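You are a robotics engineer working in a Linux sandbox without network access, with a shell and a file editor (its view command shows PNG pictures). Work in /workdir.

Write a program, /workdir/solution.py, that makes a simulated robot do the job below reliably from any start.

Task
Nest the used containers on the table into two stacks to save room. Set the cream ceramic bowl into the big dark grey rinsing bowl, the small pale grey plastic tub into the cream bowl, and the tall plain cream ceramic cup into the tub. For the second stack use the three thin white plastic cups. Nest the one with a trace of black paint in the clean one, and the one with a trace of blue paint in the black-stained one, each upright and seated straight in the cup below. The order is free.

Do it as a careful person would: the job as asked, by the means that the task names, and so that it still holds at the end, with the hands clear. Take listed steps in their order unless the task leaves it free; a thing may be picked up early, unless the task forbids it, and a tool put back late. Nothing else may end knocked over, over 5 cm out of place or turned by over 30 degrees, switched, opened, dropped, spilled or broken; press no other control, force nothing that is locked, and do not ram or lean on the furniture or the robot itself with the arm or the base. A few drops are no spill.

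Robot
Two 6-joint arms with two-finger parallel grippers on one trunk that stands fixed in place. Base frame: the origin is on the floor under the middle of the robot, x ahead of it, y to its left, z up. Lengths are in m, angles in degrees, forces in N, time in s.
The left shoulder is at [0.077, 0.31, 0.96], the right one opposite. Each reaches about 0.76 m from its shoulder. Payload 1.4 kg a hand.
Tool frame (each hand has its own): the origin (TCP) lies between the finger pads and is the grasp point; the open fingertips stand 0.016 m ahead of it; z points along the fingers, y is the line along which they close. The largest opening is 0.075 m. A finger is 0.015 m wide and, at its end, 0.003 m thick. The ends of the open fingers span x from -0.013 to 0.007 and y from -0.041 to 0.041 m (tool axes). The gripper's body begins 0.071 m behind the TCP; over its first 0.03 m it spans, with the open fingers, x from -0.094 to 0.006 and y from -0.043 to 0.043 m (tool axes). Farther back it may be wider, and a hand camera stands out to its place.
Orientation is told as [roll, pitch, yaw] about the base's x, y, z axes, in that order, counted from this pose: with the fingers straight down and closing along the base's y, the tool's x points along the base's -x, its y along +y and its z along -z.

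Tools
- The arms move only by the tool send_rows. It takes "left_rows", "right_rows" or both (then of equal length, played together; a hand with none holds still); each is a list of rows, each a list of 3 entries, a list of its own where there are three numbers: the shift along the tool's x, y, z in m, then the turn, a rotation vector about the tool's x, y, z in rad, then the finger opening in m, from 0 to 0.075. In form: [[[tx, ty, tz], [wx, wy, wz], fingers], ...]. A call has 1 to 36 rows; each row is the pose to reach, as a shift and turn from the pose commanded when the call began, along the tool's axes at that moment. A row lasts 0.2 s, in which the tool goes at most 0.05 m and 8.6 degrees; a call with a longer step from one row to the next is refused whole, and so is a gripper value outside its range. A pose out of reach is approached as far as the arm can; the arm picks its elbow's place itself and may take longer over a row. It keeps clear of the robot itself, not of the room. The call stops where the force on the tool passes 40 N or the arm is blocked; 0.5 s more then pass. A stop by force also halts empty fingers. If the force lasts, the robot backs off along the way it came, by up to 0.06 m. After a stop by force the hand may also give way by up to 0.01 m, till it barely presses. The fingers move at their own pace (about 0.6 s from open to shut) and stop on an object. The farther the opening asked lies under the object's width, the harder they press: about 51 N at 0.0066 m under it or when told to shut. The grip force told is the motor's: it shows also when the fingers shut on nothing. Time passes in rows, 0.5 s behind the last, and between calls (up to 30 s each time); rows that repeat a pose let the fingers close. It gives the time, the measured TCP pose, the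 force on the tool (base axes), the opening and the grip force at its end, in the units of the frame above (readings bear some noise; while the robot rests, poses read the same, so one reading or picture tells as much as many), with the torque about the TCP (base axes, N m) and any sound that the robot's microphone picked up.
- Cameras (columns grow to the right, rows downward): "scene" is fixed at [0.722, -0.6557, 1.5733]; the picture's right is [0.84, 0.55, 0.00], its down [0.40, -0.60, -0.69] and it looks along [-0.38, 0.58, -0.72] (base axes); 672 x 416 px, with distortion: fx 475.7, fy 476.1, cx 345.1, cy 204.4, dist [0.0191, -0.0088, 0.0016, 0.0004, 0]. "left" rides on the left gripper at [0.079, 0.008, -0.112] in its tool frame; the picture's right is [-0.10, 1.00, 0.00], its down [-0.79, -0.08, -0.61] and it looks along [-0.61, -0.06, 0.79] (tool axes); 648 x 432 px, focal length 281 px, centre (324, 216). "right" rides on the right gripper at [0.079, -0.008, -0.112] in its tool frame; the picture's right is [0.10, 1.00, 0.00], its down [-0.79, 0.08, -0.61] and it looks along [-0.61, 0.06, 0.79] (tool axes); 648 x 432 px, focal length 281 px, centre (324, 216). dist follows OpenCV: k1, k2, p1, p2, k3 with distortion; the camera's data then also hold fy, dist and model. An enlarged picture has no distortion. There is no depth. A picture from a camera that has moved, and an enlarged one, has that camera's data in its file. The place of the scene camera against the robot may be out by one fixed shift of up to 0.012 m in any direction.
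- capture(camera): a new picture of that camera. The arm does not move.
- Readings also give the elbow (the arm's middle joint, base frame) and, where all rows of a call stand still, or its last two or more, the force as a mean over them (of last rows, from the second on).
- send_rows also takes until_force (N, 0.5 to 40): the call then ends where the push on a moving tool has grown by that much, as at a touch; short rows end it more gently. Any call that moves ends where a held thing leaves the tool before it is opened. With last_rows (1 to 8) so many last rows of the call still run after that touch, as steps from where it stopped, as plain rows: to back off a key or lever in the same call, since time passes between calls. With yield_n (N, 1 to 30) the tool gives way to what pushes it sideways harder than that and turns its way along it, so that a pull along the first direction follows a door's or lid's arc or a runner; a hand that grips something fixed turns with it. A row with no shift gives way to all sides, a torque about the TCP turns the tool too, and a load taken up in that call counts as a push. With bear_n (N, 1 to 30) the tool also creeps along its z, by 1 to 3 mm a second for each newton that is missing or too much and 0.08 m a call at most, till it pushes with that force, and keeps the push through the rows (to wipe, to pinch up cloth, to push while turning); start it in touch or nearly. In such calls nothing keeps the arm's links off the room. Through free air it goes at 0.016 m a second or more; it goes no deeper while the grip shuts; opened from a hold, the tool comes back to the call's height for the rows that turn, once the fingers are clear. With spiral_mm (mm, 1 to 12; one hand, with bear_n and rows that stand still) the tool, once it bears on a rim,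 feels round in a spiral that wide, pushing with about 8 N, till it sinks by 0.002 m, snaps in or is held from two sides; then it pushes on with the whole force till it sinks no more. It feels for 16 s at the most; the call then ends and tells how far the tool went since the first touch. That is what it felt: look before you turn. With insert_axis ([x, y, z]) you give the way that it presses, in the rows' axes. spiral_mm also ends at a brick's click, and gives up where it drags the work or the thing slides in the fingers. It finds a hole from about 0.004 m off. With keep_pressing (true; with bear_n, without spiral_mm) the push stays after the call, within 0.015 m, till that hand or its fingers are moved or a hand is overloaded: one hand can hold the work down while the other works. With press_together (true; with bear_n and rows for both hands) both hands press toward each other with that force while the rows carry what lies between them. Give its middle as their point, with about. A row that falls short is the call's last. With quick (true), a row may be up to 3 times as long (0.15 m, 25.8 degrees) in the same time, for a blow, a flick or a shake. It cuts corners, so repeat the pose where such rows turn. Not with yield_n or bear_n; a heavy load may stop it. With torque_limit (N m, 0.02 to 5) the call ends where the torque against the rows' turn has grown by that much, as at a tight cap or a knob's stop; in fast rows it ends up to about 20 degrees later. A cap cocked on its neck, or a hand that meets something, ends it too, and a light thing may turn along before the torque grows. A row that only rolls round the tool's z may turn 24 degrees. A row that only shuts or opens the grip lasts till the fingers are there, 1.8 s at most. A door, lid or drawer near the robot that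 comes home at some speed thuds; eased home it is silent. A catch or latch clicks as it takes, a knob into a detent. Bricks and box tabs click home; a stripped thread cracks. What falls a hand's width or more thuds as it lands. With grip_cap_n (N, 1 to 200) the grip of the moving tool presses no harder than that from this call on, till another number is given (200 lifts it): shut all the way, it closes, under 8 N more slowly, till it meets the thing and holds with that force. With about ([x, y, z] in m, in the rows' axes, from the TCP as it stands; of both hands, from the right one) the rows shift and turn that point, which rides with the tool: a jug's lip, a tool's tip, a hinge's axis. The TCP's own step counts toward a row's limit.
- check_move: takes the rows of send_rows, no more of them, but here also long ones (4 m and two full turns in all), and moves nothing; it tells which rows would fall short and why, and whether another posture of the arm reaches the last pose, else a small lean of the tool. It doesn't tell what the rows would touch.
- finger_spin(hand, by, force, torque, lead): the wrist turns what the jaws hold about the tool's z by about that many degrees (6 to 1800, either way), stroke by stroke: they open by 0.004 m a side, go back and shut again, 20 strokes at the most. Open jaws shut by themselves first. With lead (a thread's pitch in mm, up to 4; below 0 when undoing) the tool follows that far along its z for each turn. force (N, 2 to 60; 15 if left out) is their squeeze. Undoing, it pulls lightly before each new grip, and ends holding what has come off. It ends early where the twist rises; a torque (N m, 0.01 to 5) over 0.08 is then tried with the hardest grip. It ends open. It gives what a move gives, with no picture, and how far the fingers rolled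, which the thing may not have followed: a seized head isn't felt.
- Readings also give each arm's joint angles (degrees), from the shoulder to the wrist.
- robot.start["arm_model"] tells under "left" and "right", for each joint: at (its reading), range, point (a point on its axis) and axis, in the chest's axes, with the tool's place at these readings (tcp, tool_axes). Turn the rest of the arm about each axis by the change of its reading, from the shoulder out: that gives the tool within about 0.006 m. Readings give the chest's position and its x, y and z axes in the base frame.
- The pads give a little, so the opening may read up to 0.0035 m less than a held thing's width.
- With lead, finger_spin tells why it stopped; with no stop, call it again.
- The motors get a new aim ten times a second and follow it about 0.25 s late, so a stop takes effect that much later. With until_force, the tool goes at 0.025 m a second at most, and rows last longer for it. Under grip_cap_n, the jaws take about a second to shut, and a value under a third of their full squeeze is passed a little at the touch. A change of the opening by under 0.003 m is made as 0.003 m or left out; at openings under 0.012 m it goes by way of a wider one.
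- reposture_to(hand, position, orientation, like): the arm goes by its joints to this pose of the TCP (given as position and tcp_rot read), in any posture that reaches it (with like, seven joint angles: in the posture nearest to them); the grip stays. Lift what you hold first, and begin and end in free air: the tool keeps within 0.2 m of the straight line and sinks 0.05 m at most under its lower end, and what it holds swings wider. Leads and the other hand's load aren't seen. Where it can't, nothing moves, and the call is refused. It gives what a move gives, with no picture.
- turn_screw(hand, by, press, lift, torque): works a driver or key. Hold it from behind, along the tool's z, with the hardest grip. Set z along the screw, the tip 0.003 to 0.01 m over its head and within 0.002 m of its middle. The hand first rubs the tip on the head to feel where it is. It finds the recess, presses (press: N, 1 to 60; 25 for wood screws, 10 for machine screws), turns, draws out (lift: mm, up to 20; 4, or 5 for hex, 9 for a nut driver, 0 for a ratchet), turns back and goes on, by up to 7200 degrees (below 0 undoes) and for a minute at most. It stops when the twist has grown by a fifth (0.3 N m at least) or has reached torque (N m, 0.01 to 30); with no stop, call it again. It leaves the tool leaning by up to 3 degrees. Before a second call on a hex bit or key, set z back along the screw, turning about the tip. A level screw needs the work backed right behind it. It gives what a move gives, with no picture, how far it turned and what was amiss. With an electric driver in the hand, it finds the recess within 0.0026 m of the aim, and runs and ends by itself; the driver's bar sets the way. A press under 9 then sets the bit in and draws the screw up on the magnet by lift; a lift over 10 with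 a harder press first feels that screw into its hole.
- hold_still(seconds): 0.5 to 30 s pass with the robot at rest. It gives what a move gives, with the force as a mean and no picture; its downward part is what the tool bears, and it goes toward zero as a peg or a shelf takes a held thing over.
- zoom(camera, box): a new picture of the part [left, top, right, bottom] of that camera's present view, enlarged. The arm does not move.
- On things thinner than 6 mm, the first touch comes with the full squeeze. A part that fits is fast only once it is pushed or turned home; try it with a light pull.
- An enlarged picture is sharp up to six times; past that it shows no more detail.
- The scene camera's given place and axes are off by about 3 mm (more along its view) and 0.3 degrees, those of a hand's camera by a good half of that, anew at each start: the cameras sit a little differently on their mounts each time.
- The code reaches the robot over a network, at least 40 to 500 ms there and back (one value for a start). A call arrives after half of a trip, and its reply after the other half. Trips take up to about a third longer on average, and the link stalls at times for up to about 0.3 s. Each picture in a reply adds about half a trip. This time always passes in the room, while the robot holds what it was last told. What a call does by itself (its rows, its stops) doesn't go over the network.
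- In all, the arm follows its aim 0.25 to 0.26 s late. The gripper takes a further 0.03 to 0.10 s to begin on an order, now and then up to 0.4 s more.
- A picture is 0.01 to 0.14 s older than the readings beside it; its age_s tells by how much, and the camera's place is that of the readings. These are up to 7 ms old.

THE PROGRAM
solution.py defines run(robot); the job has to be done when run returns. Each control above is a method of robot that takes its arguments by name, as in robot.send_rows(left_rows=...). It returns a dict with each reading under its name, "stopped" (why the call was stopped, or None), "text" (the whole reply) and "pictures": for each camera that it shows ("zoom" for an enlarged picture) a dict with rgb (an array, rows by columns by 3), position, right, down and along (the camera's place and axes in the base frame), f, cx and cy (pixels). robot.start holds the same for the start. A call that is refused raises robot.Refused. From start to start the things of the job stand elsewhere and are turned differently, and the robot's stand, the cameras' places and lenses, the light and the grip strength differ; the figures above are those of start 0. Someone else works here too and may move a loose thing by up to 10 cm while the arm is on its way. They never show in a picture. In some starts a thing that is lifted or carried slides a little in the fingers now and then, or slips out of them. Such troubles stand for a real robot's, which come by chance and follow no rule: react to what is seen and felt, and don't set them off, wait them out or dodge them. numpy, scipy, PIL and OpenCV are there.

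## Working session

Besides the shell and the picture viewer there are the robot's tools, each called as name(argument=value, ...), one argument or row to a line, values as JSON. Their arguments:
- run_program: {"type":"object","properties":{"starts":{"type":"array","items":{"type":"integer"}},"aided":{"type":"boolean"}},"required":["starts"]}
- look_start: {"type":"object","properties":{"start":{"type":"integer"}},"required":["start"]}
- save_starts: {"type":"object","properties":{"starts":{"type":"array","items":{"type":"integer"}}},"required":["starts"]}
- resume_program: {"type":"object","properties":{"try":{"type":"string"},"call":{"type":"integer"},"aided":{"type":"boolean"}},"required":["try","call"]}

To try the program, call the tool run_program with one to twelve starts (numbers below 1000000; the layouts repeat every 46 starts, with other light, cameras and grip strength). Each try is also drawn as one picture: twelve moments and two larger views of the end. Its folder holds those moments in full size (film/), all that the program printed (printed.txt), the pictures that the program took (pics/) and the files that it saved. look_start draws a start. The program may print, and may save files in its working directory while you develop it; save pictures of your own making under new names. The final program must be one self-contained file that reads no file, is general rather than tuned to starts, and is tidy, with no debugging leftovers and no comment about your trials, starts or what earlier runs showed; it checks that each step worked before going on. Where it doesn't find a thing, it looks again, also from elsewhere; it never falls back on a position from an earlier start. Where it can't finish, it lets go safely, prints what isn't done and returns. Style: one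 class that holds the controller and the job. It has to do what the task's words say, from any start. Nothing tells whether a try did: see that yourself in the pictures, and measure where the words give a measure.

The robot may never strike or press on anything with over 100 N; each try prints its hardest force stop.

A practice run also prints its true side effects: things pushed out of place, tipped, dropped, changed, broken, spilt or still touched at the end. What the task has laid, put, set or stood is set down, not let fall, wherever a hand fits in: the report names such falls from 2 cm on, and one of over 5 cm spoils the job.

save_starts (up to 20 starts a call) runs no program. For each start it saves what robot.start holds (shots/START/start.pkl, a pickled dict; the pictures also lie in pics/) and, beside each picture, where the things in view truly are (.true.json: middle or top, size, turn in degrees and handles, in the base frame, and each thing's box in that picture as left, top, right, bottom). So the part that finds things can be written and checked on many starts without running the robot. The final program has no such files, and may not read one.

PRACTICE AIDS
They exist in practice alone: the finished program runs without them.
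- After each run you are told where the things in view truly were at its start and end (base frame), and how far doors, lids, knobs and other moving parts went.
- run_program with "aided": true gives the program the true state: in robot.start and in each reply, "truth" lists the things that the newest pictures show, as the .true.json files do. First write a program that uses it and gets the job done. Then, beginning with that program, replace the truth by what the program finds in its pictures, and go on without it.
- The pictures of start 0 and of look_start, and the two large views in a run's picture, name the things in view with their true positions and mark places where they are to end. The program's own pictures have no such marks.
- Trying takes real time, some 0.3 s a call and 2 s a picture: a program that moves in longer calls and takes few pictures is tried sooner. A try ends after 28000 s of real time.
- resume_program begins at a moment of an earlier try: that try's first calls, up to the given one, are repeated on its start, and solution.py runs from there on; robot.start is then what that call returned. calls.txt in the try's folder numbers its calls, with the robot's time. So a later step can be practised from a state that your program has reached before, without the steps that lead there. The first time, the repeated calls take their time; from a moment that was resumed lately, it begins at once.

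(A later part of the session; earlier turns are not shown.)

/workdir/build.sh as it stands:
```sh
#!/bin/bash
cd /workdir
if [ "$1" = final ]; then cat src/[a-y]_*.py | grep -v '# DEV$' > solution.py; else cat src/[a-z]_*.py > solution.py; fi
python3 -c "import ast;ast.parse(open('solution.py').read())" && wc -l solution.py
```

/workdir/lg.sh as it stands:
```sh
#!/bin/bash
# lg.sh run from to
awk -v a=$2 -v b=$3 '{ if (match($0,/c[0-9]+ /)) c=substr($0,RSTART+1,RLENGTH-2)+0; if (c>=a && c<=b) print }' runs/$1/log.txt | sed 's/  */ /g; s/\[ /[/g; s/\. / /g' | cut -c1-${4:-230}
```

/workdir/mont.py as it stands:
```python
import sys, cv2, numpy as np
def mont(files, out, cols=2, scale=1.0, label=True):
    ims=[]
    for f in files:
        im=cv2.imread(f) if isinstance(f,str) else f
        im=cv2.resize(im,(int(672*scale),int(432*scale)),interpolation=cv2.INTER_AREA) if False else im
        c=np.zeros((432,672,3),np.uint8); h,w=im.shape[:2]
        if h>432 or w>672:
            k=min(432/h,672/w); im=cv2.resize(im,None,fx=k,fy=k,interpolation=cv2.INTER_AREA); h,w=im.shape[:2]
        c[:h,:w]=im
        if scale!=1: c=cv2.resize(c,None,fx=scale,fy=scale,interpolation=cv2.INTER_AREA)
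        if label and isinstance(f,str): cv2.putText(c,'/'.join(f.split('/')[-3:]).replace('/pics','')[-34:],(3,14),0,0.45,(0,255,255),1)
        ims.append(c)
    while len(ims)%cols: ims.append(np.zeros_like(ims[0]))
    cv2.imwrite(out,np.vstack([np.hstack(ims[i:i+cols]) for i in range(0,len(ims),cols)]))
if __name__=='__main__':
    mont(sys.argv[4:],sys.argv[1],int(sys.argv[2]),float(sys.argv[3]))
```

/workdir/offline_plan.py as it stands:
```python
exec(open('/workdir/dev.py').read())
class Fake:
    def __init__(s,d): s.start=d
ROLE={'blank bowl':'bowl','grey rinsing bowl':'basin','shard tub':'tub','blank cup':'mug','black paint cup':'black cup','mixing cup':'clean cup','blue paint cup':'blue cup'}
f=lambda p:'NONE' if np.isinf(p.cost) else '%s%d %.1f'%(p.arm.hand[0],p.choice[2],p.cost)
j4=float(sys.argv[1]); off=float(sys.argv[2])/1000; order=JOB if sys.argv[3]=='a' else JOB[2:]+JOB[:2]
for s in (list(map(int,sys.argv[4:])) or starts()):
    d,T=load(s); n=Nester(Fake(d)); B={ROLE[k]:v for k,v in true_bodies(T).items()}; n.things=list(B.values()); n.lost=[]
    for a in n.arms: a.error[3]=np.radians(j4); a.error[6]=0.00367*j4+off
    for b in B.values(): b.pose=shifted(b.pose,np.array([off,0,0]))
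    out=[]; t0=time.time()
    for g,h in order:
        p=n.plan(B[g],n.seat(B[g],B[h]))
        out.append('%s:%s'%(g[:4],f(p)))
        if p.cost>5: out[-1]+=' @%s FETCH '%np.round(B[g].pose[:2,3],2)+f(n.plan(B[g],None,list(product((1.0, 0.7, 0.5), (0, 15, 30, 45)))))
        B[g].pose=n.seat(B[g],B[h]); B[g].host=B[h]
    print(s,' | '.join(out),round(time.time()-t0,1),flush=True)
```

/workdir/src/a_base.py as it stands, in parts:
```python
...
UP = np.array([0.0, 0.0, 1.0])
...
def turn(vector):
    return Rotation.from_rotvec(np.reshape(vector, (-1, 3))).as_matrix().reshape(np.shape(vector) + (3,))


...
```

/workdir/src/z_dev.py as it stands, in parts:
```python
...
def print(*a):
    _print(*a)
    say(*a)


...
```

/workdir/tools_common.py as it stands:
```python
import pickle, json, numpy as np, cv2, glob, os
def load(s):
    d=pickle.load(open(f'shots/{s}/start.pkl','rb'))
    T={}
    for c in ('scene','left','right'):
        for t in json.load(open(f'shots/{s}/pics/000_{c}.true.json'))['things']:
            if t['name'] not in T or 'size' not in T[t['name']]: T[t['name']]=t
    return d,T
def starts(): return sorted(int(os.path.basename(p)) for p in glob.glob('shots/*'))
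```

```bash
cd /workdir && cat src/b_vision.py
```

```text
# ------------------------------------------------------------------------------------------------ vision

BINS = 12
FEWEST_MARKS = 14


def make_view(picture):
    """A picture with its camera, made ready for looking for edges."""
    rgb = picture["rgb"].astype(np.float32)
    axes, _, back = np.linalg.svd(np.column_stack([picture[k] for k in ("right", "down", "along")]))
    smooth = cv2.GaussianBlur(rgb, (0, 0), 0.9)
    gx = cv2.Sobel(smooth, cv2.CV_32F, 1, 0, scale=1 / 8)
    gy = cv2.Sobel(smooth, cv2.CV_32F, 0, 1, scale=1 / 8)
    grain = float(np.percentile(np.sqrt((gx ** 2 + gy ** 2).mean(2)), 35))
    return Record(rgb=rgb, smooth=smooth, gx=gx, gy=gy, faint=max(0.6, 2.0 * grain),
                  pose=frame(picture["position"], axes @ back), dist=picture.get("dist"),
                  focal=np.array([picture["f"], picture.get("fy", picture["f"])]),
                  centre=np.array([picture["cx"], picture["cy"]]) - 0.5,
                  size=np.array(rgb.shape[1::-1]), clear=np.ones(rgb.shape[:2], np.uint8), fields={})


def project(view, points):
    local = (points - view.pose[:3, 3]) @ view.pose[:3, :3]
    xy = local[..., :2] / np.maximum(local[..., 2:], 1e-3)
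    if view.dist is not None:
        k1, k2, p1, p2, k3 = view.dist
        x, y = xy[..., 0], xy[..., 1]
        r2 = np.minimum(x * x + y * y, 1.5)
        gain = 1 + r2 * (k1 + r2 * (k2 + r2 * k3))
        xy = np.stack([x * gain + 2 * p1 * x * y + p2 * (r2 + 2 * x * x),
                       y * gain + p1 * (r2 + 2 * y * y) + 2 * p2 * x * y], -1)
    return xy * view.focal + view.centre


def in_sight(view, pixels):
    """Which pixels lie in the picture and aren't covered by the robot."""
    at = np.rint(np.clip(pixels, -1, view.size)).astype(int)
    inside = np.all((at >= 2) & (at < view.size - 2), -1)
    at = np.clip(at, 0, view.size - 1)
    return inside & (view.clear[at[..., 1], at[..., 0]] > 0)


def sample(image, pixels):
    flat = pixels.reshape(len(pixels), -1, 2).astype(np.float32)
    values = cv2.remap(image, flat, None, cv2.INTER_LINEAR, borderMode=cv2.BORDER_REPLICATE)
    return values.reshape(pixels.shape[:-1] + image.shape[2:])


def hidden_by(thing, eye, points):
    """Which points lie behind the wall or the floor of a container."""
    form = thing.shape
    to_local = inverse(thing.pose)
    start, ends = apply(to_local, eye), apply(to_local, points)
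    rays = ends - start
    rise = np.where(np.abs(rays[:, 2]) < 1e-6, 1e-6, rays[:, 2])
    share = np.sort(np.clip((np.array([0.0, -form.height])[:, None] - start[2]) / rise, 0, 1), 0)
    steps = share[0] + np.linspace(0, 1, 14)[:, None] * (share[1] - share[0])
    way = start + steps[..., None] * rays
    off = np.hypot(way[..., 0], way[..., 1] / form.oval) - wall_radius(form, way[..., 2])
    through_wall = (off.min(0) < 0.001) & (off.max(0) > form.inner - form.radius - 0.001)
    through_floor = (off.min(0) < 0) & (np.minimum(start[2], ends[:, 2]) < -form.height)
    return (share[1] > share[0]) & (through_wall | through_floor)


def outline(thing, eye, others=(), count=64):
    """Points and tangents of the edges that a container shows to an eye."""
    form = thing.shape
    local_eye = apply(inverse(thing.pose), eye)
    rim = ring(form, form.radius, 0.0, count)
    points, tangents = [], []

    def add_ring(circle, keep):
        points.append(circle[keep])
        tangents.append((np.roll(circle, -1, 0) - np.roll(circle, 1, 0))[keep])

    from_above = local_eye[2] > 0.08 * np.linalg.norm(local_eye)
    everywhere = np.ones(count, bool)
    if from_above:
        add_ring(ring(form, form.inner, 0.0, count), everywhere)
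    if form.oval < 1:
        add_ring(rim, everywhere)
    else:
        mesh = np.concatenate([ring(form, r, z, count) for r, z in form.wall])
        ahead = unit(mesh.mean(0) - local_eye)
        across = np.linalg.svd(ahead[None])[2][1:]
        rays = mesh - local_eye
        flat = (rays @ across.T) / np.maximum(rays @ ahead, 1e-3)[:, None]
        hull = cv2.convexHull(flat.astype(np.float32) * 1000, returnPoints=False).ravel()
        add_ring(rim, everywhere if from_above else np.isin(np.arange(count), hull))
        after = np.roll(hull, -1)
        length = np.linalg.norm(flat[after] - flat[hull], axis=1)
        spacing = length.sum() / (1.3 * count)
        length[(hull < count) & (after < count)] = 0
        run = np.cumsum(length)
        marks = np.arange(spacing / 2, run[-1], spacing)
        edge = np.searchsorted(run, marks)
        chord = mesh[after[edge]] - mesh[hull[edge]]
        points.append(mesh[after[edge]] - chord * ((run[edge] - marks) / length[edge])[:, None])
        tangents.append(chord)
    points = apply(thing.pose, np.concatenate(points))
    tangents = unit(np.concatenate(tangents)) @ thing.pose[:3, :3].T
    keep = np.ones(len(points), bool)
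    for other in others:
        if other is not thing:
            keep &= ~hidden_by(other, eye, points)
    return points[keep], tangents[keep]


def edge_field(view, spread):
    """For each direction, how clear an edge that runs that way lies within some pixels of each pixel."""
    if spread not in view.fields:
        xx, xy, yy = ((a * b).mean(2) for a, b in ((view.gx, view.gx), (view.gx, view.gy), (view.gy, view.gy)))
        energy = xx + yy + 1e-9
        strength = energy / (energy + view.faint ** 2) * view.clear
        kernel = cv2.getStructuringElement(cv2.MORPH_ELLIPSE, (2 * spread + 1, 2 * spread + 1))
        layers = []
        for angle in np.arange(BINS) * np.pi / BINS:
            c, s = np.float32(np.cos(angle)), np.float32(np.sin(angle))
            share = (xx * s * s - 2 * xy * s * c + yy * c * c) / energy
            layers.append(cv2.dilate(strength * share ** 6, kernel))
        layers = np.array(layers)
        view.fields[spread] = layers - 0.6 * np.roll(layers, BINS // 2, 0)
    return view.fields[spread]


def sweep(view, points, tangents, moves, spread):
    """How well the picture shows these edges after each of the rigid moves."""
    field = edge_field(view, spread)
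    scores = []
    for part in np.array_split(moves, 1 + len(moves) // 1000):
        pixels = project(view, apply(part, points))
        heading = project(view, apply(part, points + 0.001 * tangents)) - pixels
        way = np.rint(np.arctan2(heading[..., 1], heading[..., 0]) * BINS / np.pi).astype(int) % BINS
        seen = in_sight(view, pixels)
        at = np.rint(np.clip(pixels, 0, view.size - 1)).astype(int)
        total = (field[way, at[..., 1], at[..., 0]] * seen).sum(1)
        scores.append(total / np.maximum(seen.sum(1), 0.7 * len(points)))
    return np.concatenate(scores)


def edges_in_sight(view, things, others, count=64):
    parts = [outline(thing, view.pose[:3, 3], list(others) + list(things), count) for thing in things]
    points, tangents = (np.concatenate(column) for column in zip(*parts))
    seen = in_sight(view, project(view, points))
    return points[seen], tangents[seen]


def edge_marks(view, things, others, reach):
    """For each outline point in sight: its pixel normal and the edge strength along that normal."""
    points, tangents = edges_in_sight(view, things, others)
    if len(points) < FEWEST_MARKS:
        return None
    pixels = project(view, points)
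    along = unit(project(view, points + 0.0005 * tangents) - pixels)
    normal = along[:, ::-1] * [1, -1]
    offsets = np.arange(-reach, reach + 0.01, 0.5)
    line = pixels[:, None] + offsets[:, None] * normal[:, None]
    patch = line[:, :, None] + np.array([-2.0, 0.0, 2.0])[:, None] * along[:, None, None]
    gx, gy = sample(view.gx, patch).mean(2), sample(view.gy, patch).mean(2)
    across = ((gx * normal[:, :1, None] + gy * normal[:, 1:, None]) ** 2).mean(2)
    askew = ((gx * along[:, :1, None] + gy * along[:, 1:, None]) ** 2).mean(2)
    peak = np.ones_like(across, bool)
    peak[:, 1:-1] = (across[:, 1:-1] >= across[:, :-2]) & (across[:, 1:-1] > across[:, 2:])
    peak[:, [0, -1]] = False
    strength = across / (across + 6 * askew + view.faint ** 2) * peak * in_sight(view, line)
    return Record(points=points, pixels=pixels, normal=normal, offsets=offsets, strength=strength)


def doubt_of(shift, degrees):
    """Covariance of a twist, from the spreads along and about the base's axes."""
    return np.diag(np.concatenate([np.ones(3) * shift, np.ones(3) * np.radians(degrees)]) ** 2)


def fit(view, things, others, doubt, pivot, twist, widths):
    """Move containers as one rigid group till their outlines lie on the picture's edges.

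    Gives the move, its twist about the pivot with a covariance, and the support: the share of the
    outline in sight that lies on an edge.
    """
    prior = np.linalg.inv(doubt)
    for width in widths:
        move = motion(twist, pivot)
        marks = edge_marks(view, moved(things, move), others, np.ceil(2.5 * width))
        if marks is None:
            return Record(move=np.eye(4), twist=np.zeros(6), doubt=doubt, support=0.0, count=0)
        lever = marks.points - pivot - twist[:3]
        nudges = [np.broadcast_to(e, lever.shape) for e in np.eye(3)] + [np.cross(e, lever) for e in np.eye(3)]
        slope = np.stack([((project(view, marks.points + 1e-4 * n) - marks.pixels) * marks.normal).sum(1) / 1e-4
                          for n in nudges], 1)
        step = np.zeros(6)
        for _ in range(6):
            near = marks.strength * np.exp(-0.5 * ((marks.offsets - (slope @ step)[:, None]) / width) ** 2)
            total = near.sum(1)
            aim = (near * marks.offsets).sum(1) / (total + 1e-9)
            weight = total / (total + 0.3) / (3 * width ** 2)
            normal = (slope.T * weight) @ slope + prior
            step = np.linalg.solve(normal, slope.T @ (weight * aim) - prior @ twist)
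        twist = twist + step
    hit = near.max(1)
    return Record(move=motion(twist, pivot), twist=twist, doubt=np.linalg.inv(normal), support=hit.mean(),
                  count=len(hit))


def locate(view, things, others, doubt, pivot=None):
    """Like fit, but first searches all over the range that the doubt allows."""
    pivot = things[0].pose[:3, 3] if pivot is None else pivot
    others = [other for other in others if other not in things]
    points, tangents = edges_in_sight(view, things, others, 40 if len(things) < 3 else 24)
    starts, fine = [np.zeros(6)], max(1.0, view.focal[0] / 2000)
    if len(points) >= FEWEST_MARKS / 2:
        dice = np.random.default_rng(0)
        root = np.linalg.cholesky(doubt)
        draws = dice.standard_normal((1500, 6))
        strays = project(view, apply(motion(draws[:50] @ root.T, pivot), points)) - project(view, points)
        blur, scale = np.median(np.linalg.norm(strays, axis=-1)), 1.0
        while scale == 1.0 or blur * scale > 3:
            moves = motion(draws @ root.T, pivot)
            scores = sweep(view, points, tangents, moves, int(np.clip(blur * scale / 4, 1, 12)))
            best = draws[np.argsort(0.004 * (draws ** 2).sum(1) - scores)[:30]]
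            scale *= 0.45
            draws = np.concatenate([best, np.repeat(best, 30, 0) + scale * dice.standard_normal((900, 6))])
        starts = best[[0, 4, 12]] @ root.T
    fits = [fit(view, things, others, doubt, pivot, start, fine * np.array([3, 2, 1.5, 1, 1])) for start in starts]
    return max(fits, key=lambda f: f.support - 0.002 * f.twist @ np.linalg.solve(doubt, f.twist))


def standing(kind):
    return body(kind, frame(UP * (TABLE + SHAPES[kind].height)))


def stood_up(pose, form, eye):
    """A pose that was seen from an eye, slid along the line of sight till it stands upright on the table."""
    share = (TABLE + form.height - eye[2]) / (pose[2, 3] - eye[2])
    return frame(eye + share * (pose[:3, 3] - eye), turn(UP * np.arctan2(pose[1, 0], pose[0, 0])))


def candidates(view, stack, count, area, known):
    """The likeliest level moves that bring a stack to where the view shows one like it, the best first."""
    top = stack[-1]
    form, pivot = top.shape, top.pose[:3, 3]
    oval = form.oval < 1
    step = 0.007 if oval else 0.0035
    xs, ys = (np.arange(low, high, step) for low, high in area)
    grid = box_points(xs, ys, [pivot[2]])
    pixels = project(view, grid)
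    seen = np.all((pixels > 0) & (pixels < view.size), 1)
    for other in known:
        seen &= radial(other, grid)[0] > other.shape.radius
    if not seen.any():
        return []
    distance = np.median(np.linalg.norm(grid[seen] - view.pose[:3, 3], axis=1))
    spread = int(np.clip(round(0.6 * step * view.focal[0] / distance), 1, 8))
    circles = [apply(top.pose, ring(form, r, 0.0, 48)[k::2]) for k, r in enumerate((form.radius, form.inner))]
    tangents = unit(np.concatenate([np.roll(c, -1, 0) - np.roll(c, 1, 0) for c in circles]))
    yaws = np.radians(np.arange(0, 180, 15)) if oval else [0.0]
    twists = np.array([np.c_[grid - pivot, np.tile(UP * yaw, (len(grid), 1))] for yaw in yaws])
    scores = np.zeros((len(yaws), len(grid)))
    for row, twist in zip(scores, twists):
        row[seen] = sweep(view, np.concatenate(circles), tangents, motion(twist[seen], pivot), spread)
    chart = scores.max(0).reshape(len(ys), len(xs))
    peaks = np.flatnonzero((chart == maximum_filter(chart, 7)) & (chart > 0.15))
    found = []
    for k in peaks[np.argsort(-chart.ravel()[peaks])][:3 * count]:
        move = motion(twists[scores[:, k].argmax(), k], pivot)
        result = fit(view, moved(stack, move), known, doubt_of([0.01, 0.01, 0.005], [0.3, 0.3, 15]), grid[k],
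                     np.zeros(6), (1.5 * spread, spread, 1, 1))
        guess = Record(stack=stack, move=result.move @ move, support=result.support, place=grid[k] + result.twist[:3])
        if result.count and all(np.linalg.norm((guess.place - other.place)[:2]) > 0.008 for other in found):
            found.append(guess)
    return sorted(found, key=lambda guess: -guess.support)[:count]


def unexplained(view, known):
    """The view without the edges that known containers account for."""
    clear = view.clear.copy()
    for thing in known:
        for x, y in project(view, edges_in_sight(view, [thing], known, 256)[0]):
            cv2.circle(clear, (round(x), round(y)), 2, 0, -1)
    return Record(**{**vars(view), "clear": clear, "fields": {}})


def attitudes(kind, place):
    """A container at a place, in all the ways in which it may lean or lie, on the table or on something."""
    for lean, raised in product(np.radians([0, 15, 30, 45, 65, 88]), (0.0, 0.03, 0.06)):
        for yaw in np.linspace(0, 2 * np.pi, 1 + int(18 * np.sin(lean)), endpoint=False):
            thing = body(kind, frame([*place[:2], 0.0], turn(yaw * UP) @ turn([0.0, lean, 0.0])))
            yield body(kind, shifted(thing.pose, (TABLE + raised - lowest_of(thing)) * UP))


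def could_rest(thing, known):
    """Whether a container is neither in the table, nor high in the air, nor in the wall of another one."""
    middle = (thing.pose[:3, 3] + foot_of(thing)) / 2
    points = middle + 0.75 * (apply(thing.pose, skin(thing.shape)) - middle)
    return -0.012 < lowest_of(thing) - TABLE < 0.08 and not any(hidden_by(k, middle, points).any() for k in known)


def tumbled(view, kind, place, known):
    """The ways in which a view may show a container that has fallen near a place, the likeliest first."""
    rest, eye = unexplained(view, known), view.pose[:3, 3]
    shifts = box_points(*[np.arange(-0.15, 0.15, 0.007)] * 2, [0.0])
    spread = int(np.clip(round(0.004 * view.focal[0] / np.linalg.norm(place - eye)), 1, 8))
    guesses, found = [], []
    for thing in attitudes(kind, place):
        scores = sweep(rest, *outline(thing, eye, count=20), frame(shifts), spread)
        guesses.append((scores.max(), shifted(thing.pose, shifts[scores.argmax()])))
    for _, pose in sorted(guesses, key=lambda guess: -guess[0])[:40]:
        result = fit(rest, [body(kind, pose)], known, doubt_of(0.015, 10), pose[:3, 3], np.zeros(6),
                     (1.5 * spread, spread, spread, 2, 1.5, 1, 1))
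        thing = body(kind, result.move @ pose)
        if result.count > 50 and result.support > 0.45 and has_its_colour(view, thing, known):
            found.append((result.support, thing))
    return [thing for _, thing in sorted(found, key=lambda find: -find[0])]


def colours_at(view, points, blockers):
    """The picture's colours at those of the points that are in sight."""
    keep = in_sight(view, project(view, points))
    for blocker in blockers:
        keep &= ~hidden_by(blocker, view.pose[:3, 3], points)
    return sample(view.smooth, project(view, points[keep])[None])[0] + 1.0 if keep.any() else np.zeros((0, 3))


def wall_colours(view, thing, others):
    """Colours of a container's wall a little under the rim: of the inside, or else of the outside."""
    form = thing.shape
    for gap in (form.inner - form.radius - 0.002, 0.002):
        points = np.concatenate([ring(form, wall_radius(form, z) + gap, z, 48) for z in (-0.008, -0.014, -0.02)])
        colours = colours_at(view, apply(thing.pose, points), [thing, *others])
        if len(colours) >= 10:
            break
    return colours


def has_its_colour(view, thing, others):
    """Whether a container is as plain, as bright and as warm in tone against the table as its kind is."""
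    form = thing.shape
    around = np.concatenate([ring(form, form.radius + gap, TABLE, 48) for gap in (0.02, 0.035, 0.05, 0.08, 0.11)])
    table = colours_at(view, around + thing.pose[:3, 3] * [1, 1, 0], [thing, *others])
    wall = wall_colours(view, thing, others)
    if len(table) < 10 or len(wall) < 10:
        return False
    red, green, blue = np.median(wall, 0) / np.median(table, 0)
    warmth, mottle = np.log(red / blue), np.log(wall[:, 0] / wall[:, 2]).std()
    if thing.kind == "basin":
        return green < 0.6
    return mottle < 0.06 and green > 0.5 and (warmth > 0.05 if thing.kind in ("bowl", "mug") else abs(warmth) < 0.08)


def looks_bare(view, spot, others):
    """Whether the table is plain and light where a container is to stand."""
    form = spot.shape
    disc = np.concatenate([ring(form, r, -form.height, 36) for r in np.arange(0.005, form.radius + 0.025, 0.005)])
    colours = colours_at(view, apply(spot.pose, disc), others)
    if len(colours) < 0.7 * len(disc):
        return False
    usual = np.median(colours, 0)
    return np.abs(colours / usual - 1).max() < 0.12 and usual[1] > 0.7 * np.percentile(view.rgb[..., 1], 90)


def floor_marks(view, cup, others):
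    """The shares of a cup's floor that a view shows as plain, as black and as blue."""
    form = cup.shape
    floor = np.concatenate([ring(form, r, 0.004 - form.height, int(2000 * r)) for r in np.arange(0.004, 0.023, 0.003)])
    seen, wall = colours_at(view, apply(cup.pose, floor), [cup, *others]), wall_colours(view, cup, others)
    if len(wall) < 8:
        return np.zeros(3)
    red, green, blue = (seen / np.median(wall, 0)).T
    is_blue = (blue > 1.4 * red) & (blue > 0.25)
    return np.sum([(green > 0.6) & (blue < 1.15 * red), (green < 0.4) & ~is_blue, is_blue], 1) / len(floor)


def paint_of(cup):
    """What lies in a cup, by all views so far.  Wet paint may glare like a plain floor, so stains count first."""
    plain, black, blue = cup.marks
    if cup.name != cup.kind:
        return cup.name.split()[0]
    if max(black, blue) > 0.1:
        return "black" if black > blue else "blue"
    return "clean" if plain > 0.4 and black + blue < 0.03 else None
```

```bash
cd /workdir && python3 offline_plan.py 0 0 a 20 21 22 23 24 25 26 27 28 29 30 31 32 33 34; echo; python3 offline_plan.py 0 0 b 28 30 31; ./build.sh
```

```text
20 bowl:l20 1.2 | tub:l20 0.3 | mug:r50 1.3 | blac:r20 0.0 | blue:r20 0.0 2.3
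21 bowl:l20 1.2 | tub:l30 0.3 | mug:r40 0.7 | blac:r20 0.0 | blue:r20 0.0 2.1
22 bowl:l20 1.2 | tub:l30 0.3 | mug:r55 4.9 | blac:r30 0.1 | blue:r30 0.2 2.4
23 bowl:l20 1.2 | tub:l30 0.3 | mug:r60 2.1 | blac:r20 0.0 | blue:r20 0.0 2.0
24 bowl:l20 1.7 | tub:l60 8.0 @[0.76 0.16] FETCH l55 4.9 | mug:r50 1.2 | blac:r20 0.0 | blue:r20 0.2 8.2
25 bowl:l20 1.4 | tub:l20 0.2 | mug:r55 1.6 | blac:r20 0.1 | blue:r20 0.0 1.9
26 bowl:l20 1.2 | tub:l20 0.2 | mug:r30 0.2 | blac:r20 0.0 | blue:r20 0.0 2.1
27 bowl:l20 1.2 | tub:l20 0.2 | mug:r55 1.7 | blac:r20 0.0 | blue:r20 0.0 2.1
28 bowl:r20 1.5 | tub:l30 0.3 | mug:l65 4.3 | blac:r50 1.3 | blue:NONE @[ 0.81 -0.28] FETCH r60 9.3 8.8
29 bowl:l20 1.2 | tub:l20 0.2 | mug:l65 4.4 | blac:r20 0.0 | blue:r20 0.0 2.1
30 bowl:r20 1.4 | tub:l30 0.3 | mug:l65 3.8 | blac:r40 0.5 | blue:NONE @[ 0.79 -0.16] FETCH r60 8.5 9.0
31 bowl:r20 1.4 | tub:l30 0.3 | mug:l55 1.7 | blac:NONE @[ 0.79 -0.27] FETCH r60 6.0 | blue:r55 6.4 @[ 0.74 -0.1 ] FETCH r55 3.5 12.8
32 bowl:r20 1.2 | tub:l30 0.3 | mug:r65 2.6 | blac:r20 0.0 | blue:r20 0.0 2.5
33 bowl:r20 1.2 | tub:l20 0.2 | mug:r55 1.7 | blac:r20 0.1 | blue:r20 0.0 2.2
34 bowl:l20 1.3 | tub:l20 0.2 | mug:r55 1.5 | blac:r20 0.0 | blue:r20 0.0 2.2

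28 mug:l65 4.3 | blac:r50 1.3 | blue:NONE @[ 0.81 -0.28] FETCH r60 9.3 | bowl:r20 1.5 | tub:NONE @[0.48 0.2 ] FETCH NONE 16.6
30 mug:l65 3.8 | blac:r40 0.5 | blue:NONE @[ 0.79 -0.16] FETCH r60 8.5 | bowl:r20 1.4 | tub:NONE @[0.48 0.2 ] FETCH NONE 16.2
31 mug:l55 1.7 | blac:NONE @[ 0.79 -0.27] FETCH r60 6.0 | blue:r60 5.0 @[ 0.74 -0.1 ] FETCH r55 3.5 | bowl:r20 1.4 | tub:NONE @[0.48 0.2 ] FETCH NONE 20.0
1856 solution.py
```

run_program(
  starts=[31],
  aided=true,
)

```text
start 31: the program ran to its end; ended at 613 s after 350 calls; force stops 0; side effects: black cup was dropped, not set down; picture: runs/037_start31/film.png
truly, at the start (base frame, m): blank bowl middle [0.279, 0.136, 0.778], turned -120.0 degrees; grey rinsing bowl middle [0.494, -0.07, 0.782], turned -57.0 degrees; shard tub middle [0.481, 0.198, 0.78], turned -45.0 degrees; blank cup middle [0.727, 0.161, 0.795], turned 5.0 degrees; black paint cup middle [0.794, -0.269, 0.778], turned 102.0 degrees; mixing cup middle [0.663, -0.004, 0.778], turned 38.0 degrees; blue paint cup middle [0.742, -0.105, 0.778], turned 164.0 degrees; kitchen scale tare button middle [0.565, 0.238, 0.769], slid to -0.0 (shut 0.0, open 0.002); rubber stamp middle [0.346, 0.46, 0.789], turned -45.0 degrees; kitchen scale middle [0.58, 0.339, 0.759], turned -41.0 degrees; wooden stirring stick middle [0.629, 0.219, 0.754], turned 45.0 degrees
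truly, at the end (base frame, m): blank bowl middle [0.494, -0.069, 0.79], turned -122.0 degrees; grey rinsing bowl middle [0.494, -0.07, 0.782], turned -57.0 degrees; shard tub middle [0.494, -0.071, 0.807], turned -83.0 degrees; blank cup middle [0.493, -0.07, 0.826], turned -33.0 degrees; mixing cup middle [0.663, -0.004, 0.778], turned 38.0 degrees; blue paint cup middle [0.742, -0.105, 0.778], turned 164.0 degrees; rubber stamp middle [0.346, 0.46, 0.789], turned -45.0 degrees; order ticket middle [0.431, 0.544, 0.751], its own corners [[0.356, 0.528, 0.75], [0.423, 0.468, 0.75], [0.507, 0.561, 0.75], [0.44, 0.621, 0.75]], 100% lying open
truly, parts that move: kitchen scale tare button slides from 0 (shut) to 2 (open) mm: -0 at the start, -0 to -0 on the way, -0 at the end; lilac turntable turns from 0 (shut) to 360 (open) degrees: -0 at the start, -0 to -0 on the way, -0 at the end
  regain c41 ['cup'] [764. -95. 769.] lean 0 truth [0, 0, 0] 0
Setback: the black cup is no longer where it was.
  at c249 t378
  regain c292 ['black cup'] [249. -32. 816.] lean 63 truth [0.519, -0.263, 0.028] 0
Setback: the black cup is no longer where it was.
  at c298 t492
Not done: the black cup isn't in the clean cup.
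Not done: the blue cup isn't in the black cup.
END [('bowl', 0.7), ('mug', 2.3), ('tub', 3.6)] truth [('bowl', 1), ('tub', 2), ('mug', 2)]
END t613 calls 350 cpu 165
```

```bash
cd /workdir && head -24 runs/037_start31/log.txt | cut -c1-250; echo ...; ./lg.sh 037_start31 185 302 200
```

```text
SURVEY dz7.1 [('basin', '', [501.0, -63.0]), ('bowl', '', [287.0, 143.0]), ('cup', [0.0, 0.95, 0.0], [799.0, -263.0]), ('cup', [0.65, 0.0, 0.0], [669.0, 2.0]), ('mug', '', [733.0, 167.0]), ('tub', '', [488.0, 205.0])]
c28 t35 r tie:1134 sup0.60/577 d[7.7 7.7 0.4] [-2.1 -1.9  2. ] w75.1 g0 F[-5. -4. -2.] 
c31 t41 r look_at:1120 sup0.75/103 d[4.5 1.7 2.4] [ 0.3 -0.4 -0.3] w75.1 g0 F[3. 0. 0.] 
c34 t47 r look_at:1120 sup0.44/20 d[-0. -0. -0.] [-0.  0.  0.] w75.1 g0 F[-6.  1.  1.] 
c38 t54 r look_at:1120 sup0.60/208 d[ 0.2  0.1 -0.1] [-0.2 -0.2 -0.4] w75.1 g0 F[6. 2. 1.] 
c41 t60 r look_at:1120 sup0.48/206 d[-3.6 -0.1  1.8] [-0.2 -0.  -0. ] w75.1 g0 F[-4. -1.  2.] 
  regain c41 ['cup'] [764. -95. 769.] lean 0 truth [0, 0, 0] 0
c44 t64 r look_at:1120 sup0.56/547 d[-0.5 -0.7 -5.9] [ 0.1 -0.1  0. ] w75.1 g0 F[-6. -2. -2.] 
     place cup None 0.00/0 [0. 0. 0.]
     place cup True 0.67/176 [ 4.5  4.3 -3. ]
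     place cup True 0.67/183 [-2.9 -0.2  1.4]
c47 t67 r look_at:1120 sup0.58/679 d[-4.   0.6  0.5] [-0.3  0.2  0.4] w75.1 g0 F[-8. -1. -1.] 
     place cup True 0.71/159 [ 5.3 -2.3 -2.4]
     place cup True 0.70/158 [-1.3 -1.1  0.9]
     place cup True 0.72/181 [-2.8 -1.3  2.3]
c50 t71 r look_at:1120 sup0.64/543 d[-0.9  0.3 -2.7] [-0.4 -0.4 -0.6] w75.1 g0 F[ 2.  0. -1.] 
     place cup None 0.68/17 [0. 0. 0.]
     place cup True 0.70/180 [ 0.7  0.6 -0.4]
     place cup True 0.69/183 [-2.6 -0.4  1.1]
c53 t74 r look_at:1120 sup0.69/663 d[-2.3  0.   0.9] [0.1 0.2 0.6] w75.1 g0 F[2. 1. 3.] 
     place cup True 0.71/158 [ 1.3 -0.5 -0.5]
     place cup True 0.73/154 [-1.  -0.9  0.7]
     place cup True 0.75/170 [ 0.7  0.  -0.4]
c55 t77 r look_at:1120 sup0.63/595 d[ 1.9 -2.2 -2. ] [-0.2 -0.2 -0.2] w75.1 g0 F[4. 3. 1.] 
...
 c185 down [0.4 -0.5 0.5 35 ] F [1 -0 0.]
 c186 down [-0.8 0.4 -1.3 26 ] F [-3 3 1.]
 c187 down [0 -0 0.4 17 ] F [1 -1 0.]
 c188 down [0.7 -0.5 1.1 8 ] F [0 1 0.]
c189 t274 l place:1486 sup0.59/525 d[-0.8 -0.9 1.5] [0.3 0.4 -0.3] w8.5 g59 F[0 1 0.] | grip0.63/33 [-1 0.1 -0.6] [0 0.6 -0.2] lean0.8 z0.7967 mug@[491 -72.] z0.791 t2 y-34 tub@[493 -71.] z0.778 t2 y-
 REL mug truth [-3 -3.]
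 c190 touch [1.3 9.6] F [2 -3 -0.]
 c191 touch [4.7 4.9] F [-2 1 -1.]
 c192 touch [1.6 3.3] F [-0 0 0.]
 c193 touch [0.4 3 ] F [-0 1 1.]
c197 t284 l place:1490 sup0.59/715 d[-0.8 1.5 5.6] [-0.2 0.4 0.5] w34.8 g0 F[-1 2 -1.] mug@[493 -70.] z0.781 t2 y-33 tub@[494 -71.] z0.777 t2 y-83
 c197 seat [-2 -2.5 7.7 2.7 78.8] F [-1 2 -1.]
PLAN black cup True False
PLAN black cup False ('right', 60, 1, 9.78)
c201 t303 r grasp:1382 sup0.69/338 d[-0 -4.6 -2.5] [0.4 0.5 -0.2] w46.6 g0 F[1 -1 2.] 
 place black cup True 0.70/154 [-0.4 -0 0.2]
c204 t311 r grasp:1385 sup0.56/325 d[0.4 0.1 -1.2] [0.1 0.5 0.1] w46.6 g0 F[-18 -2 1.] 
 place black cup True 0.67/178 [-3.6 -0.2 -0.1]
c208 t316 r grasp:1389 sup0.53/152 d[-0.5 0.4 -0.2] [0 -0 0.2] w46.6 g0 F[-1 -0 2.] 
 place black cup True 0.56/83 [4.2 0.2 1.4]
 c208 grasp [4.6 2.1 -2 ] F [-1 -0 2.]
 REL black cup truth [-45 -183.]
 c211 touch [0.7 -0.7] F [-1 -0 1.]
c215 t330 r fetch:1559 sup0.47/505 d[0 0.4 4.3] [-0.5 0.5 0.5] w29.2 g0 F[5 0 -2.] black@[699 -286.] z0.751 t0 y63
 place black cup True 0.61/156 [-4.8 -13.7 -1 ]
PLAN black cup True False
PLAN black cup False ('right', 50, -1, 1.01)
c218 t335 r grasp:1382 sup0.69/289 d[1.4 0.2 1.5] [-0 -0.2 0.2] w34.0 g0 F[-1 -0 1.] 
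 place black cup True 0.74/156 [0.2 0.1 -0.1]
c221 t339 r grasp:1385 sup0.55/249 d[3.4 -2.6 -2.3] [0.2 0.2 0.4] w34.0 g0 F[-8 -1 1.] 
 place black cup True 0.54/173 [-1.8 -0.6 0.3]
c224 t342 r grasp:1389 sup0.62/129 d[0.3 -0.2 -0.2] [-0 0.1 0.2] w34.0 g0 F[-3 -0 1.] 
 place black cup True 0.63/85 [-0.3 -0 0.1]
 c224 grasp [-0.2 -0.1 0.7] F [-3 -0 1.]
 REL black cup truth [-127 -178.]
 c227 touch [0.2 -0.9] F [3 -0 1.]
c231 t353 r fetch:1559 sup0.66/339 d[-3.3 0.7 1.9] [0.5 0.5 -0.6] w31.4 g0 F[8 -1 -2.] black@[615 -282.] z0.751 t0 y59
 place black cup True 0.72/154 [1 0.1 -0.5]
PLAN black cup True False
PLAN black cup False ('right', 30, 1, 0.12)
c234 t358 r grasp:1382 sup0.53/595 d[-1.4 0 3.7] [-0.5 -0.2 -0.6] w31.4 g0 F[-6 -1 -1.] 
 place black cup True 0.65/174 [-4.4 0 2.9]
c238 t363 r grasp:1385 sup0.58/431 d[-0.5 1.4 -1.3] [-0.1 -0.1 0.1] w31.4 g0 F[1 0 1.] 
 place black cup True 0.65/166 [-0 0 0.2]
c241 t366 r grasp:1389 sup0.59/354 d[-0.2 -0.7 0.1] [0 -0.2 0 ] w31.4 g0 F[-9 -1 2.] 
 place black cup True 0.65/149 [0.1 0.1 0 ]
 c241 grasp [1 0.7 0.5] F [-9 -1 2.]
 REL black cup truth [29 -222.]
 c244 touch [0.4 -1.2] F [3 0 -1.]
 !! call 245 None ['heard: thud']
c248 t378 r fetch:1559 sup0.45/629 d[-5.8 1.2 5.8] [0.1 0.8 -1.3] w30.0 g0 F[6 0 -1.] black@[519 -263.] z0.001 t0 y62
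 place black cup False 0.08/172 [0 0 0.]
 place black cup False 0.16/169 [0 0 0.]
Setback: the black cup is no longer where it was.
 at c249 t378
 place basin True 0.56/502 [2.1 -2.9 -1.6]
 place clean cup True 0.78/167 [-3.7 -1.5 0.7]
 place blue cup True 0.72/161 [-5.9 0.3 0.5]
c263 t399 r look_at:1120 sup0.62/618 d[9.8 0.6 -0.2] [0.3 -0.5 1.6] w74.7 g0 F[-4 -3 -2.] 
 fallen [397.9 -152.4 825.9] 89 0.45 0.12 83 True
c266 t403 r look_at:1120 sup0.61/612 d[5.9 2.8 -0.1] [0 -0.5 0.3] w74.7 g0 F[-4 0 -3.] 
c268 t410 r look_at:1120 sup0.56/182 d[-2.5 -2 0.3] [0.2 -0.1 0.2] w74.7 g0 F[-11 4 -3.] 
 fallen [632 -469 782.] 89 0.1 0.39 95 True
 fallen [595.9 -417.2 821.8] 83 0.36 0.15 185 True
 fallen [641.3 -464 756.3] 83 0.25 0.23 185 False
c277 t441 r look_at:1120 sup0.64/258 d[-1.5 1.4 -3.7] [-0.3 0.3 0.1] w74.7 g0 F[-1 1 2.] 
 fallen [750.1 -96.8 792.2] 18 0.39 0.48 35 False
 fallen [743 -101.1 802.2] 7 0.69 0.4 143 True
 fallen [751.1 -99.9 791.4] 18 0.41 0.71 22 False
 fallen [713 -32.5 899.7] 13 0.42 0.27 89 False
 fallen [738.6 -41.7 950 ] 28 0.48 0.29 59 False
 fallen [738.4 -46.8 953 ] 35 0.43 0.28 57 False
 fallen [676.3 -0.1 779.3] 67 0.4 0.25 47 False
 fallen [749.8 -97.3 793.9] 19 0.56 0.25 39 False
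c280 t448 r look_at:1120 sup0.57/406 d[5.5 1.7 1.2] [0.1 -0.4 0 ] w74.7 g0 F[2 -0 -4.] 
c283 t457 r look_at:1120 sup0.57/181 d[-2 -2.9 0.5] [0.3 0 0 ] w74.7 g0 F[-6 1 -1.] 
c286 t465 r look_at:1120 sup0.00/0 d[0 0 -0.] [-0 0 -0.] w74.7 g0 F[4 -1 2.] 
 fallen [823 -514.1 826.1] 41 0.29 0.38 57 True
c289 t471 r look_at:1120 sup0.63/661 d[4.6 -0.5 3.5] [0.1 0 0.6] w74.7 g0 F[-1 -0 -2.] 
c292 t479 r look_at:1120 sup0.61/591 d[-1.2 -0.7 1 ] [0.1 0.1 0.5] w74.7 g0 F[-0 -0 2.] 
 fallen [266.7 -14.5 828.7] 63 0.49 0.45 95 True
 regain c292 ['black cup'] [249 -32 816.] lean 63 truth [0.519, -0.263, 0.028] 0
PLAN black cup True ('left', 55, -1, 2.12)
c297 t492 l grasp:1382 sup0.34/356 d[0 -0 -0.] [-0 -0 0.] w34.8 g0 F[1 1 1.] 
 place black cup False 0.19/161 [0 0 0.]
 place black cup False 0.17/149 [0 0 0.]
Setback: the black cup is no longer where it was.
 at c298 t492
 place basin True 0.74/502 [-0.5 0.2 -1 ]
 place clean cup True 0.77/167 [0.3 -0.2 0.7]
 place blue cup True 0.74/161 [0.2 -0 0.5]
```

```bash
cd /workdir && cat > layouts.py <<'EOF'
exec(open('/workdir/dev.py').read())
ROLE={'blank bowl':'bowl','grey rinsing bowl':'basin','shard tub':'tub','blank cup':'mug','black paint cup':'black cup','mixing cup':'clean cup','blue paint cup':'blue cup'}
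LAY={}
for s in starts():
    d,T=load(s)
    if all(k in T and 'centre' in T[k] for k in ROLE): LAY[s]={ROLE[k]:(np.array(T[k]['centre'][:2]),T[k]['yaw']) for k in ROLE}
    else: print('incomplete',s,[k for k in ROLE if k not in T])
def to_room(L):
    p,yaw=L['tub']; R=turn(UP*np.radians(-90-yaw))[:2,:2]
    return {k:R@(v[0]-p) for k,v in L.items()}, R@(-p), round(yaw)
if __name__=='__main__':
    im=np.full((1100,1100,3),255,np.uint8); col={'bowl':(0,160,255),'basin':(80,80,80),'tub':(0,0,0),'mug':(0,200,0),'black cup':(0,0,255),'clean cup':(255,0,255),'blue cup':(255,0,0)}
    px=lambda p:(int(300-p[1]*900),int(400-p[0]*900))
    for s,L in LAY.items():
        Q,base,yaw=to_room(L)
        reach={k:min(np.hypot(v[0][0]-0.077,v[0][1]-y) for y in (0.31,-0.31)) for k,v in L.items()}
        print(s,yaw,base.round(2),{k[:5]:round(float(v),2) for k,v in reach.items()})
        for k,p in Q.items():
            cv2.drawMarker(im,px(p),col[k],{-90:cv2.MARKER_SQUARE,-135:cv2.MARKER_TRIANGLE_UP,-45:cv2.MARKER_STAR}.get(yaw,0),12,2)
        cv2.circle(im,px(base),6,(0,0,0),1)
    cv2.imwrite('pics/m.png',im)
EOF
python3 layouts.py
```

```text
0 -90 [-0.58 -0.2 ] {'bowl': 0.35, 'basin': 0.43, 'tub': 0.51, 'mug': 0.67, 'black': 0.3, 'clean': 0.32, 'blue ': 0.43}
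1 -90 [-0.53 -0.25] {'bowl': 0.31, 'basin': 0.4, 'tub': 0.46, 'mug': 0.66, 'black': 0.33, 'clean': 0.47, 'blue ': 0.35}
2 -90 [-0.58 -0.15] {'bowl': 0.34, 'basin': 0.41, 'tub': 0.53, 'mug': 0.65, 'black': 0.41, 'clean': 0.42, 'blue ': 0.5}
3 -90 [-0.58 -0.2 ] {'bowl': 0.36, 'basin': 0.5, 'tub': 0.51, 'mug': 0.64, 'black': 0.41, 'clean': 0.51, 'blue ': 0.5}
4 -90 [-0.53 -0.2 ] {'bowl': 0.26, 'basin': 0.42, 'tub': 0.47, 'mug': 0.6, 'black': 0.32, 'clean': 0.45, 'blue ': 0.4}
5 -90 [-0.58 -0.2 ] {'bowl': 0.35, 'basin': 0.53, 'tub': 0.51, 'mug': 0.67, 'black': 0.37, 'clean': 0.49, 'blue ': 0.45}
6 -135 [-0.43 -0.65] {'bowl': 0.6, 'basin': 0.51, 'tub': 0.7, 'mug': 0.57, 'black': 0.35, 'clean': 0.45, 'blue ': 0.26}
7 -90 [-0.58 -0.1 ] {'bowl': 0.33, 'basin': 0.41, 'tub': 0.55, 'mug': 0.72, 'black': 0.3, 'clean': 0.47, 'blue ': 0.44}
8 -135 [-0.43 -0.65] {'bowl': 0.63, 'basin': 0.52, 'tub': 0.7, 'mug': 0.6, 'black': 0.38, 'clean': 0.4, 'blue ': 0.24}
9 -90 [-0.58 -0.25] {'bowl': 0.41, 'basin': 0.51, 'tub': 0.51, 'mug': 0.69, 'black': 0.38, 'clean': 0.53, 'blue ': 0.41}
10 -90 [-0.58 -0.2 ] {'bowl': 0.35, 'basin': 0.51, 'tub': 0.51, 'mug': 0.7, 'black': 0.28, 'clean': 0.32, 'blue ': 0.41}
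11 -90 [-0.48  0.  ] {'bowl': 0.37, 'basin': 0.29, 'tub': 0.51, 'mug': 0.63, 'black': 0.24, 'clean': 0.41, 'blue ': 0.45}
12 -90 [-0.58 -0.2 ] {'bowl': 0.35, 'basin': 0.48, 'tub': 0.51, 'mug': 0.69, 'black': 0.31, 'clean': 0.34, 'blue ': 0.49}
13 -90 [-0.53 -0.35] {'bowl': 0.29, 'basin': 0.42, 'tub': 0.45, 'mug': 0.69, 'black': 0.29, 'clean': 0.44, 'blue ': 0.39}
14 -90 [-0.63 -0.25] {'bowl': 0.36, 'basin': 0.5, 'tub': 0.56, 'mug': 0.69, 'black': 0.38, 'clean': 0.57, 'blue ': 0.5}
15 -90 [-0.63 -0.25] {'bowl': 0.39, 'basin': 0.48, 'tub': 0.56, 'mug': 0.65, 'black': 0.35, 'clean': 0.4, 'blue ': 0.49}
16 -90 [-0.58 -0.2 ] {'bowl': 0.4, 'basin': 0.49, 'tub': 0.51, 'mug': 0.59, 'black': 0.35, 'clean': 0.47, 'blue ': 0.48}
17 -90 [-0.63 -0.15] {'bowl': 0.37, 'basin': 0.51, 'tub': 0.58, 'mug': 0.65, 'black': 0.37, 'clean': 0.5, 'blue ': 0.49}
18 -90 [-0.58 -0.2 ] {'bowl': 0.35, 'basin': 0.48, 'tub': 0.51, 'mug': 0.63, 'black': 0.32, 'clean': 0.47, 'blue ': 0.48}
19 -90 [-0.58 -0.1 ] {'bowl': 0.35, 'basin': 0.45, 'tub': 0.55, 'mug': 0.69, 'black': 0.33, 'clean': 0.5, 'blue ': 0.46}
20 -90 [-0.58 -0.2 ] {'bowl': 0.33, 'basin': 0.5, 'tub': 0.51, 'mug': 0.63, 'black': 0.31, 'clean': 0.49, 'blue ': 0.45}
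21 -90 [-0.58 -0.15] {'bowl': 0.37, 'basin': 0.48, 'tub': 0.53, 'mug': 0.61, 'black': 0.31, 'clean': 0.42, 'blue ': 0.45}
22 -90 [-0.63 -0.2 ] {'bowl': 0.35, 'basin': 0.5, 'tub': 0.56, 'mug': 0.69, 'black': 0.41, 'clean': 0.55, 'blue ': 0.49}
23 -90 [-0.63 -0.15] {'bowl': 0.36, 'basin': 0.49, 'tub': 0.58, 'mug': 0.68, 'black': 0.36, 'clean': 0.49, 'blue ': 0.52}
24 -135 [-0.43 -0.65] {'bowl': 0.62, 'basin': 0.51, 'tub': 0.7, 'mug': 0.49, 'black': 0.43, 'clean': 0.36, 'blue ': 0.22}
25 -90 [-0.58 -0.3 ] {'bowl': 0.34, 'basin': 0.43, 'tub': 0.5, 'mug': 0.67, 'black': 0.27, 'clean': 0.46, 'blue ': 0.44}
26 -90 [-0.58 -0.15] {'bowl': 0.35, 'basin': 0.45, 'tub': 0.53, 'mug': 0.56, 'black': 0.34, 'clean': 0.49, 'blue ': 0.42}
27 -90 [-0.58 -0.2 ] {'bowl': 0.35, 'basin': 0.47, 'tub': 0.51, 'mug': 0.67, 'black': 0.34, 'clean': 0.33, 'blue ': 0.47}
28 -45 [-0.48  0.2 ] {'bowl': 0.33, 'basin': 0.52, 'tub': 0.42, 'mug': 0.71, 'black': 0.53, 'clean': 0.65, 'blue ': 0.73}
29 -90 [-0.58 -0.25] {'bowl': 0.32, 'basin': 0.48, 'tub': 0.51, 'mug': 0.71, 'black': 0.34, 'clean': 0.44, 'blue ': 0.47}
30 -45 [-0.48  0.2 ] {'bowl': 0.34, 'basin': 0.54, 'tub': 0.42, 'mug': 0.71, 'black': 0.58, 'clean': 0.59, 'blue ': 0.73}
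31 -45 [-0.48  0.2 ] {'bowl': 0.27, 'basin': 0.48, 'tub': 0.42, 'mug': 0.67, 'black': 0.72, 'clean': 0.66, 'blue ': 0.7}
32 -90 [-0.58 -0.15] {'bowl': 0.32, 'basin': 0.49, 'tub': 0.53, 'mug': 0.66, 'black': 0.33, 'clean': 0.44, 'blue ': 0.45}
33 -90 [-0.53 -0.2 ] {'bowl': 0.27, 'basin': 0.48, 'tub': 0.47, 'mug': 0.67, 'black': 0.25, 'clean': 0.42, 'blue ': 0.4}
34 -90 [-0.58 -0.15] {'bowl': 0.29, 'basin': 0.43, 'tub': 0.53, 'mug': 0.66, 'black': 0.28, 'clean': 0.4, 'blue ': 0.45}
```

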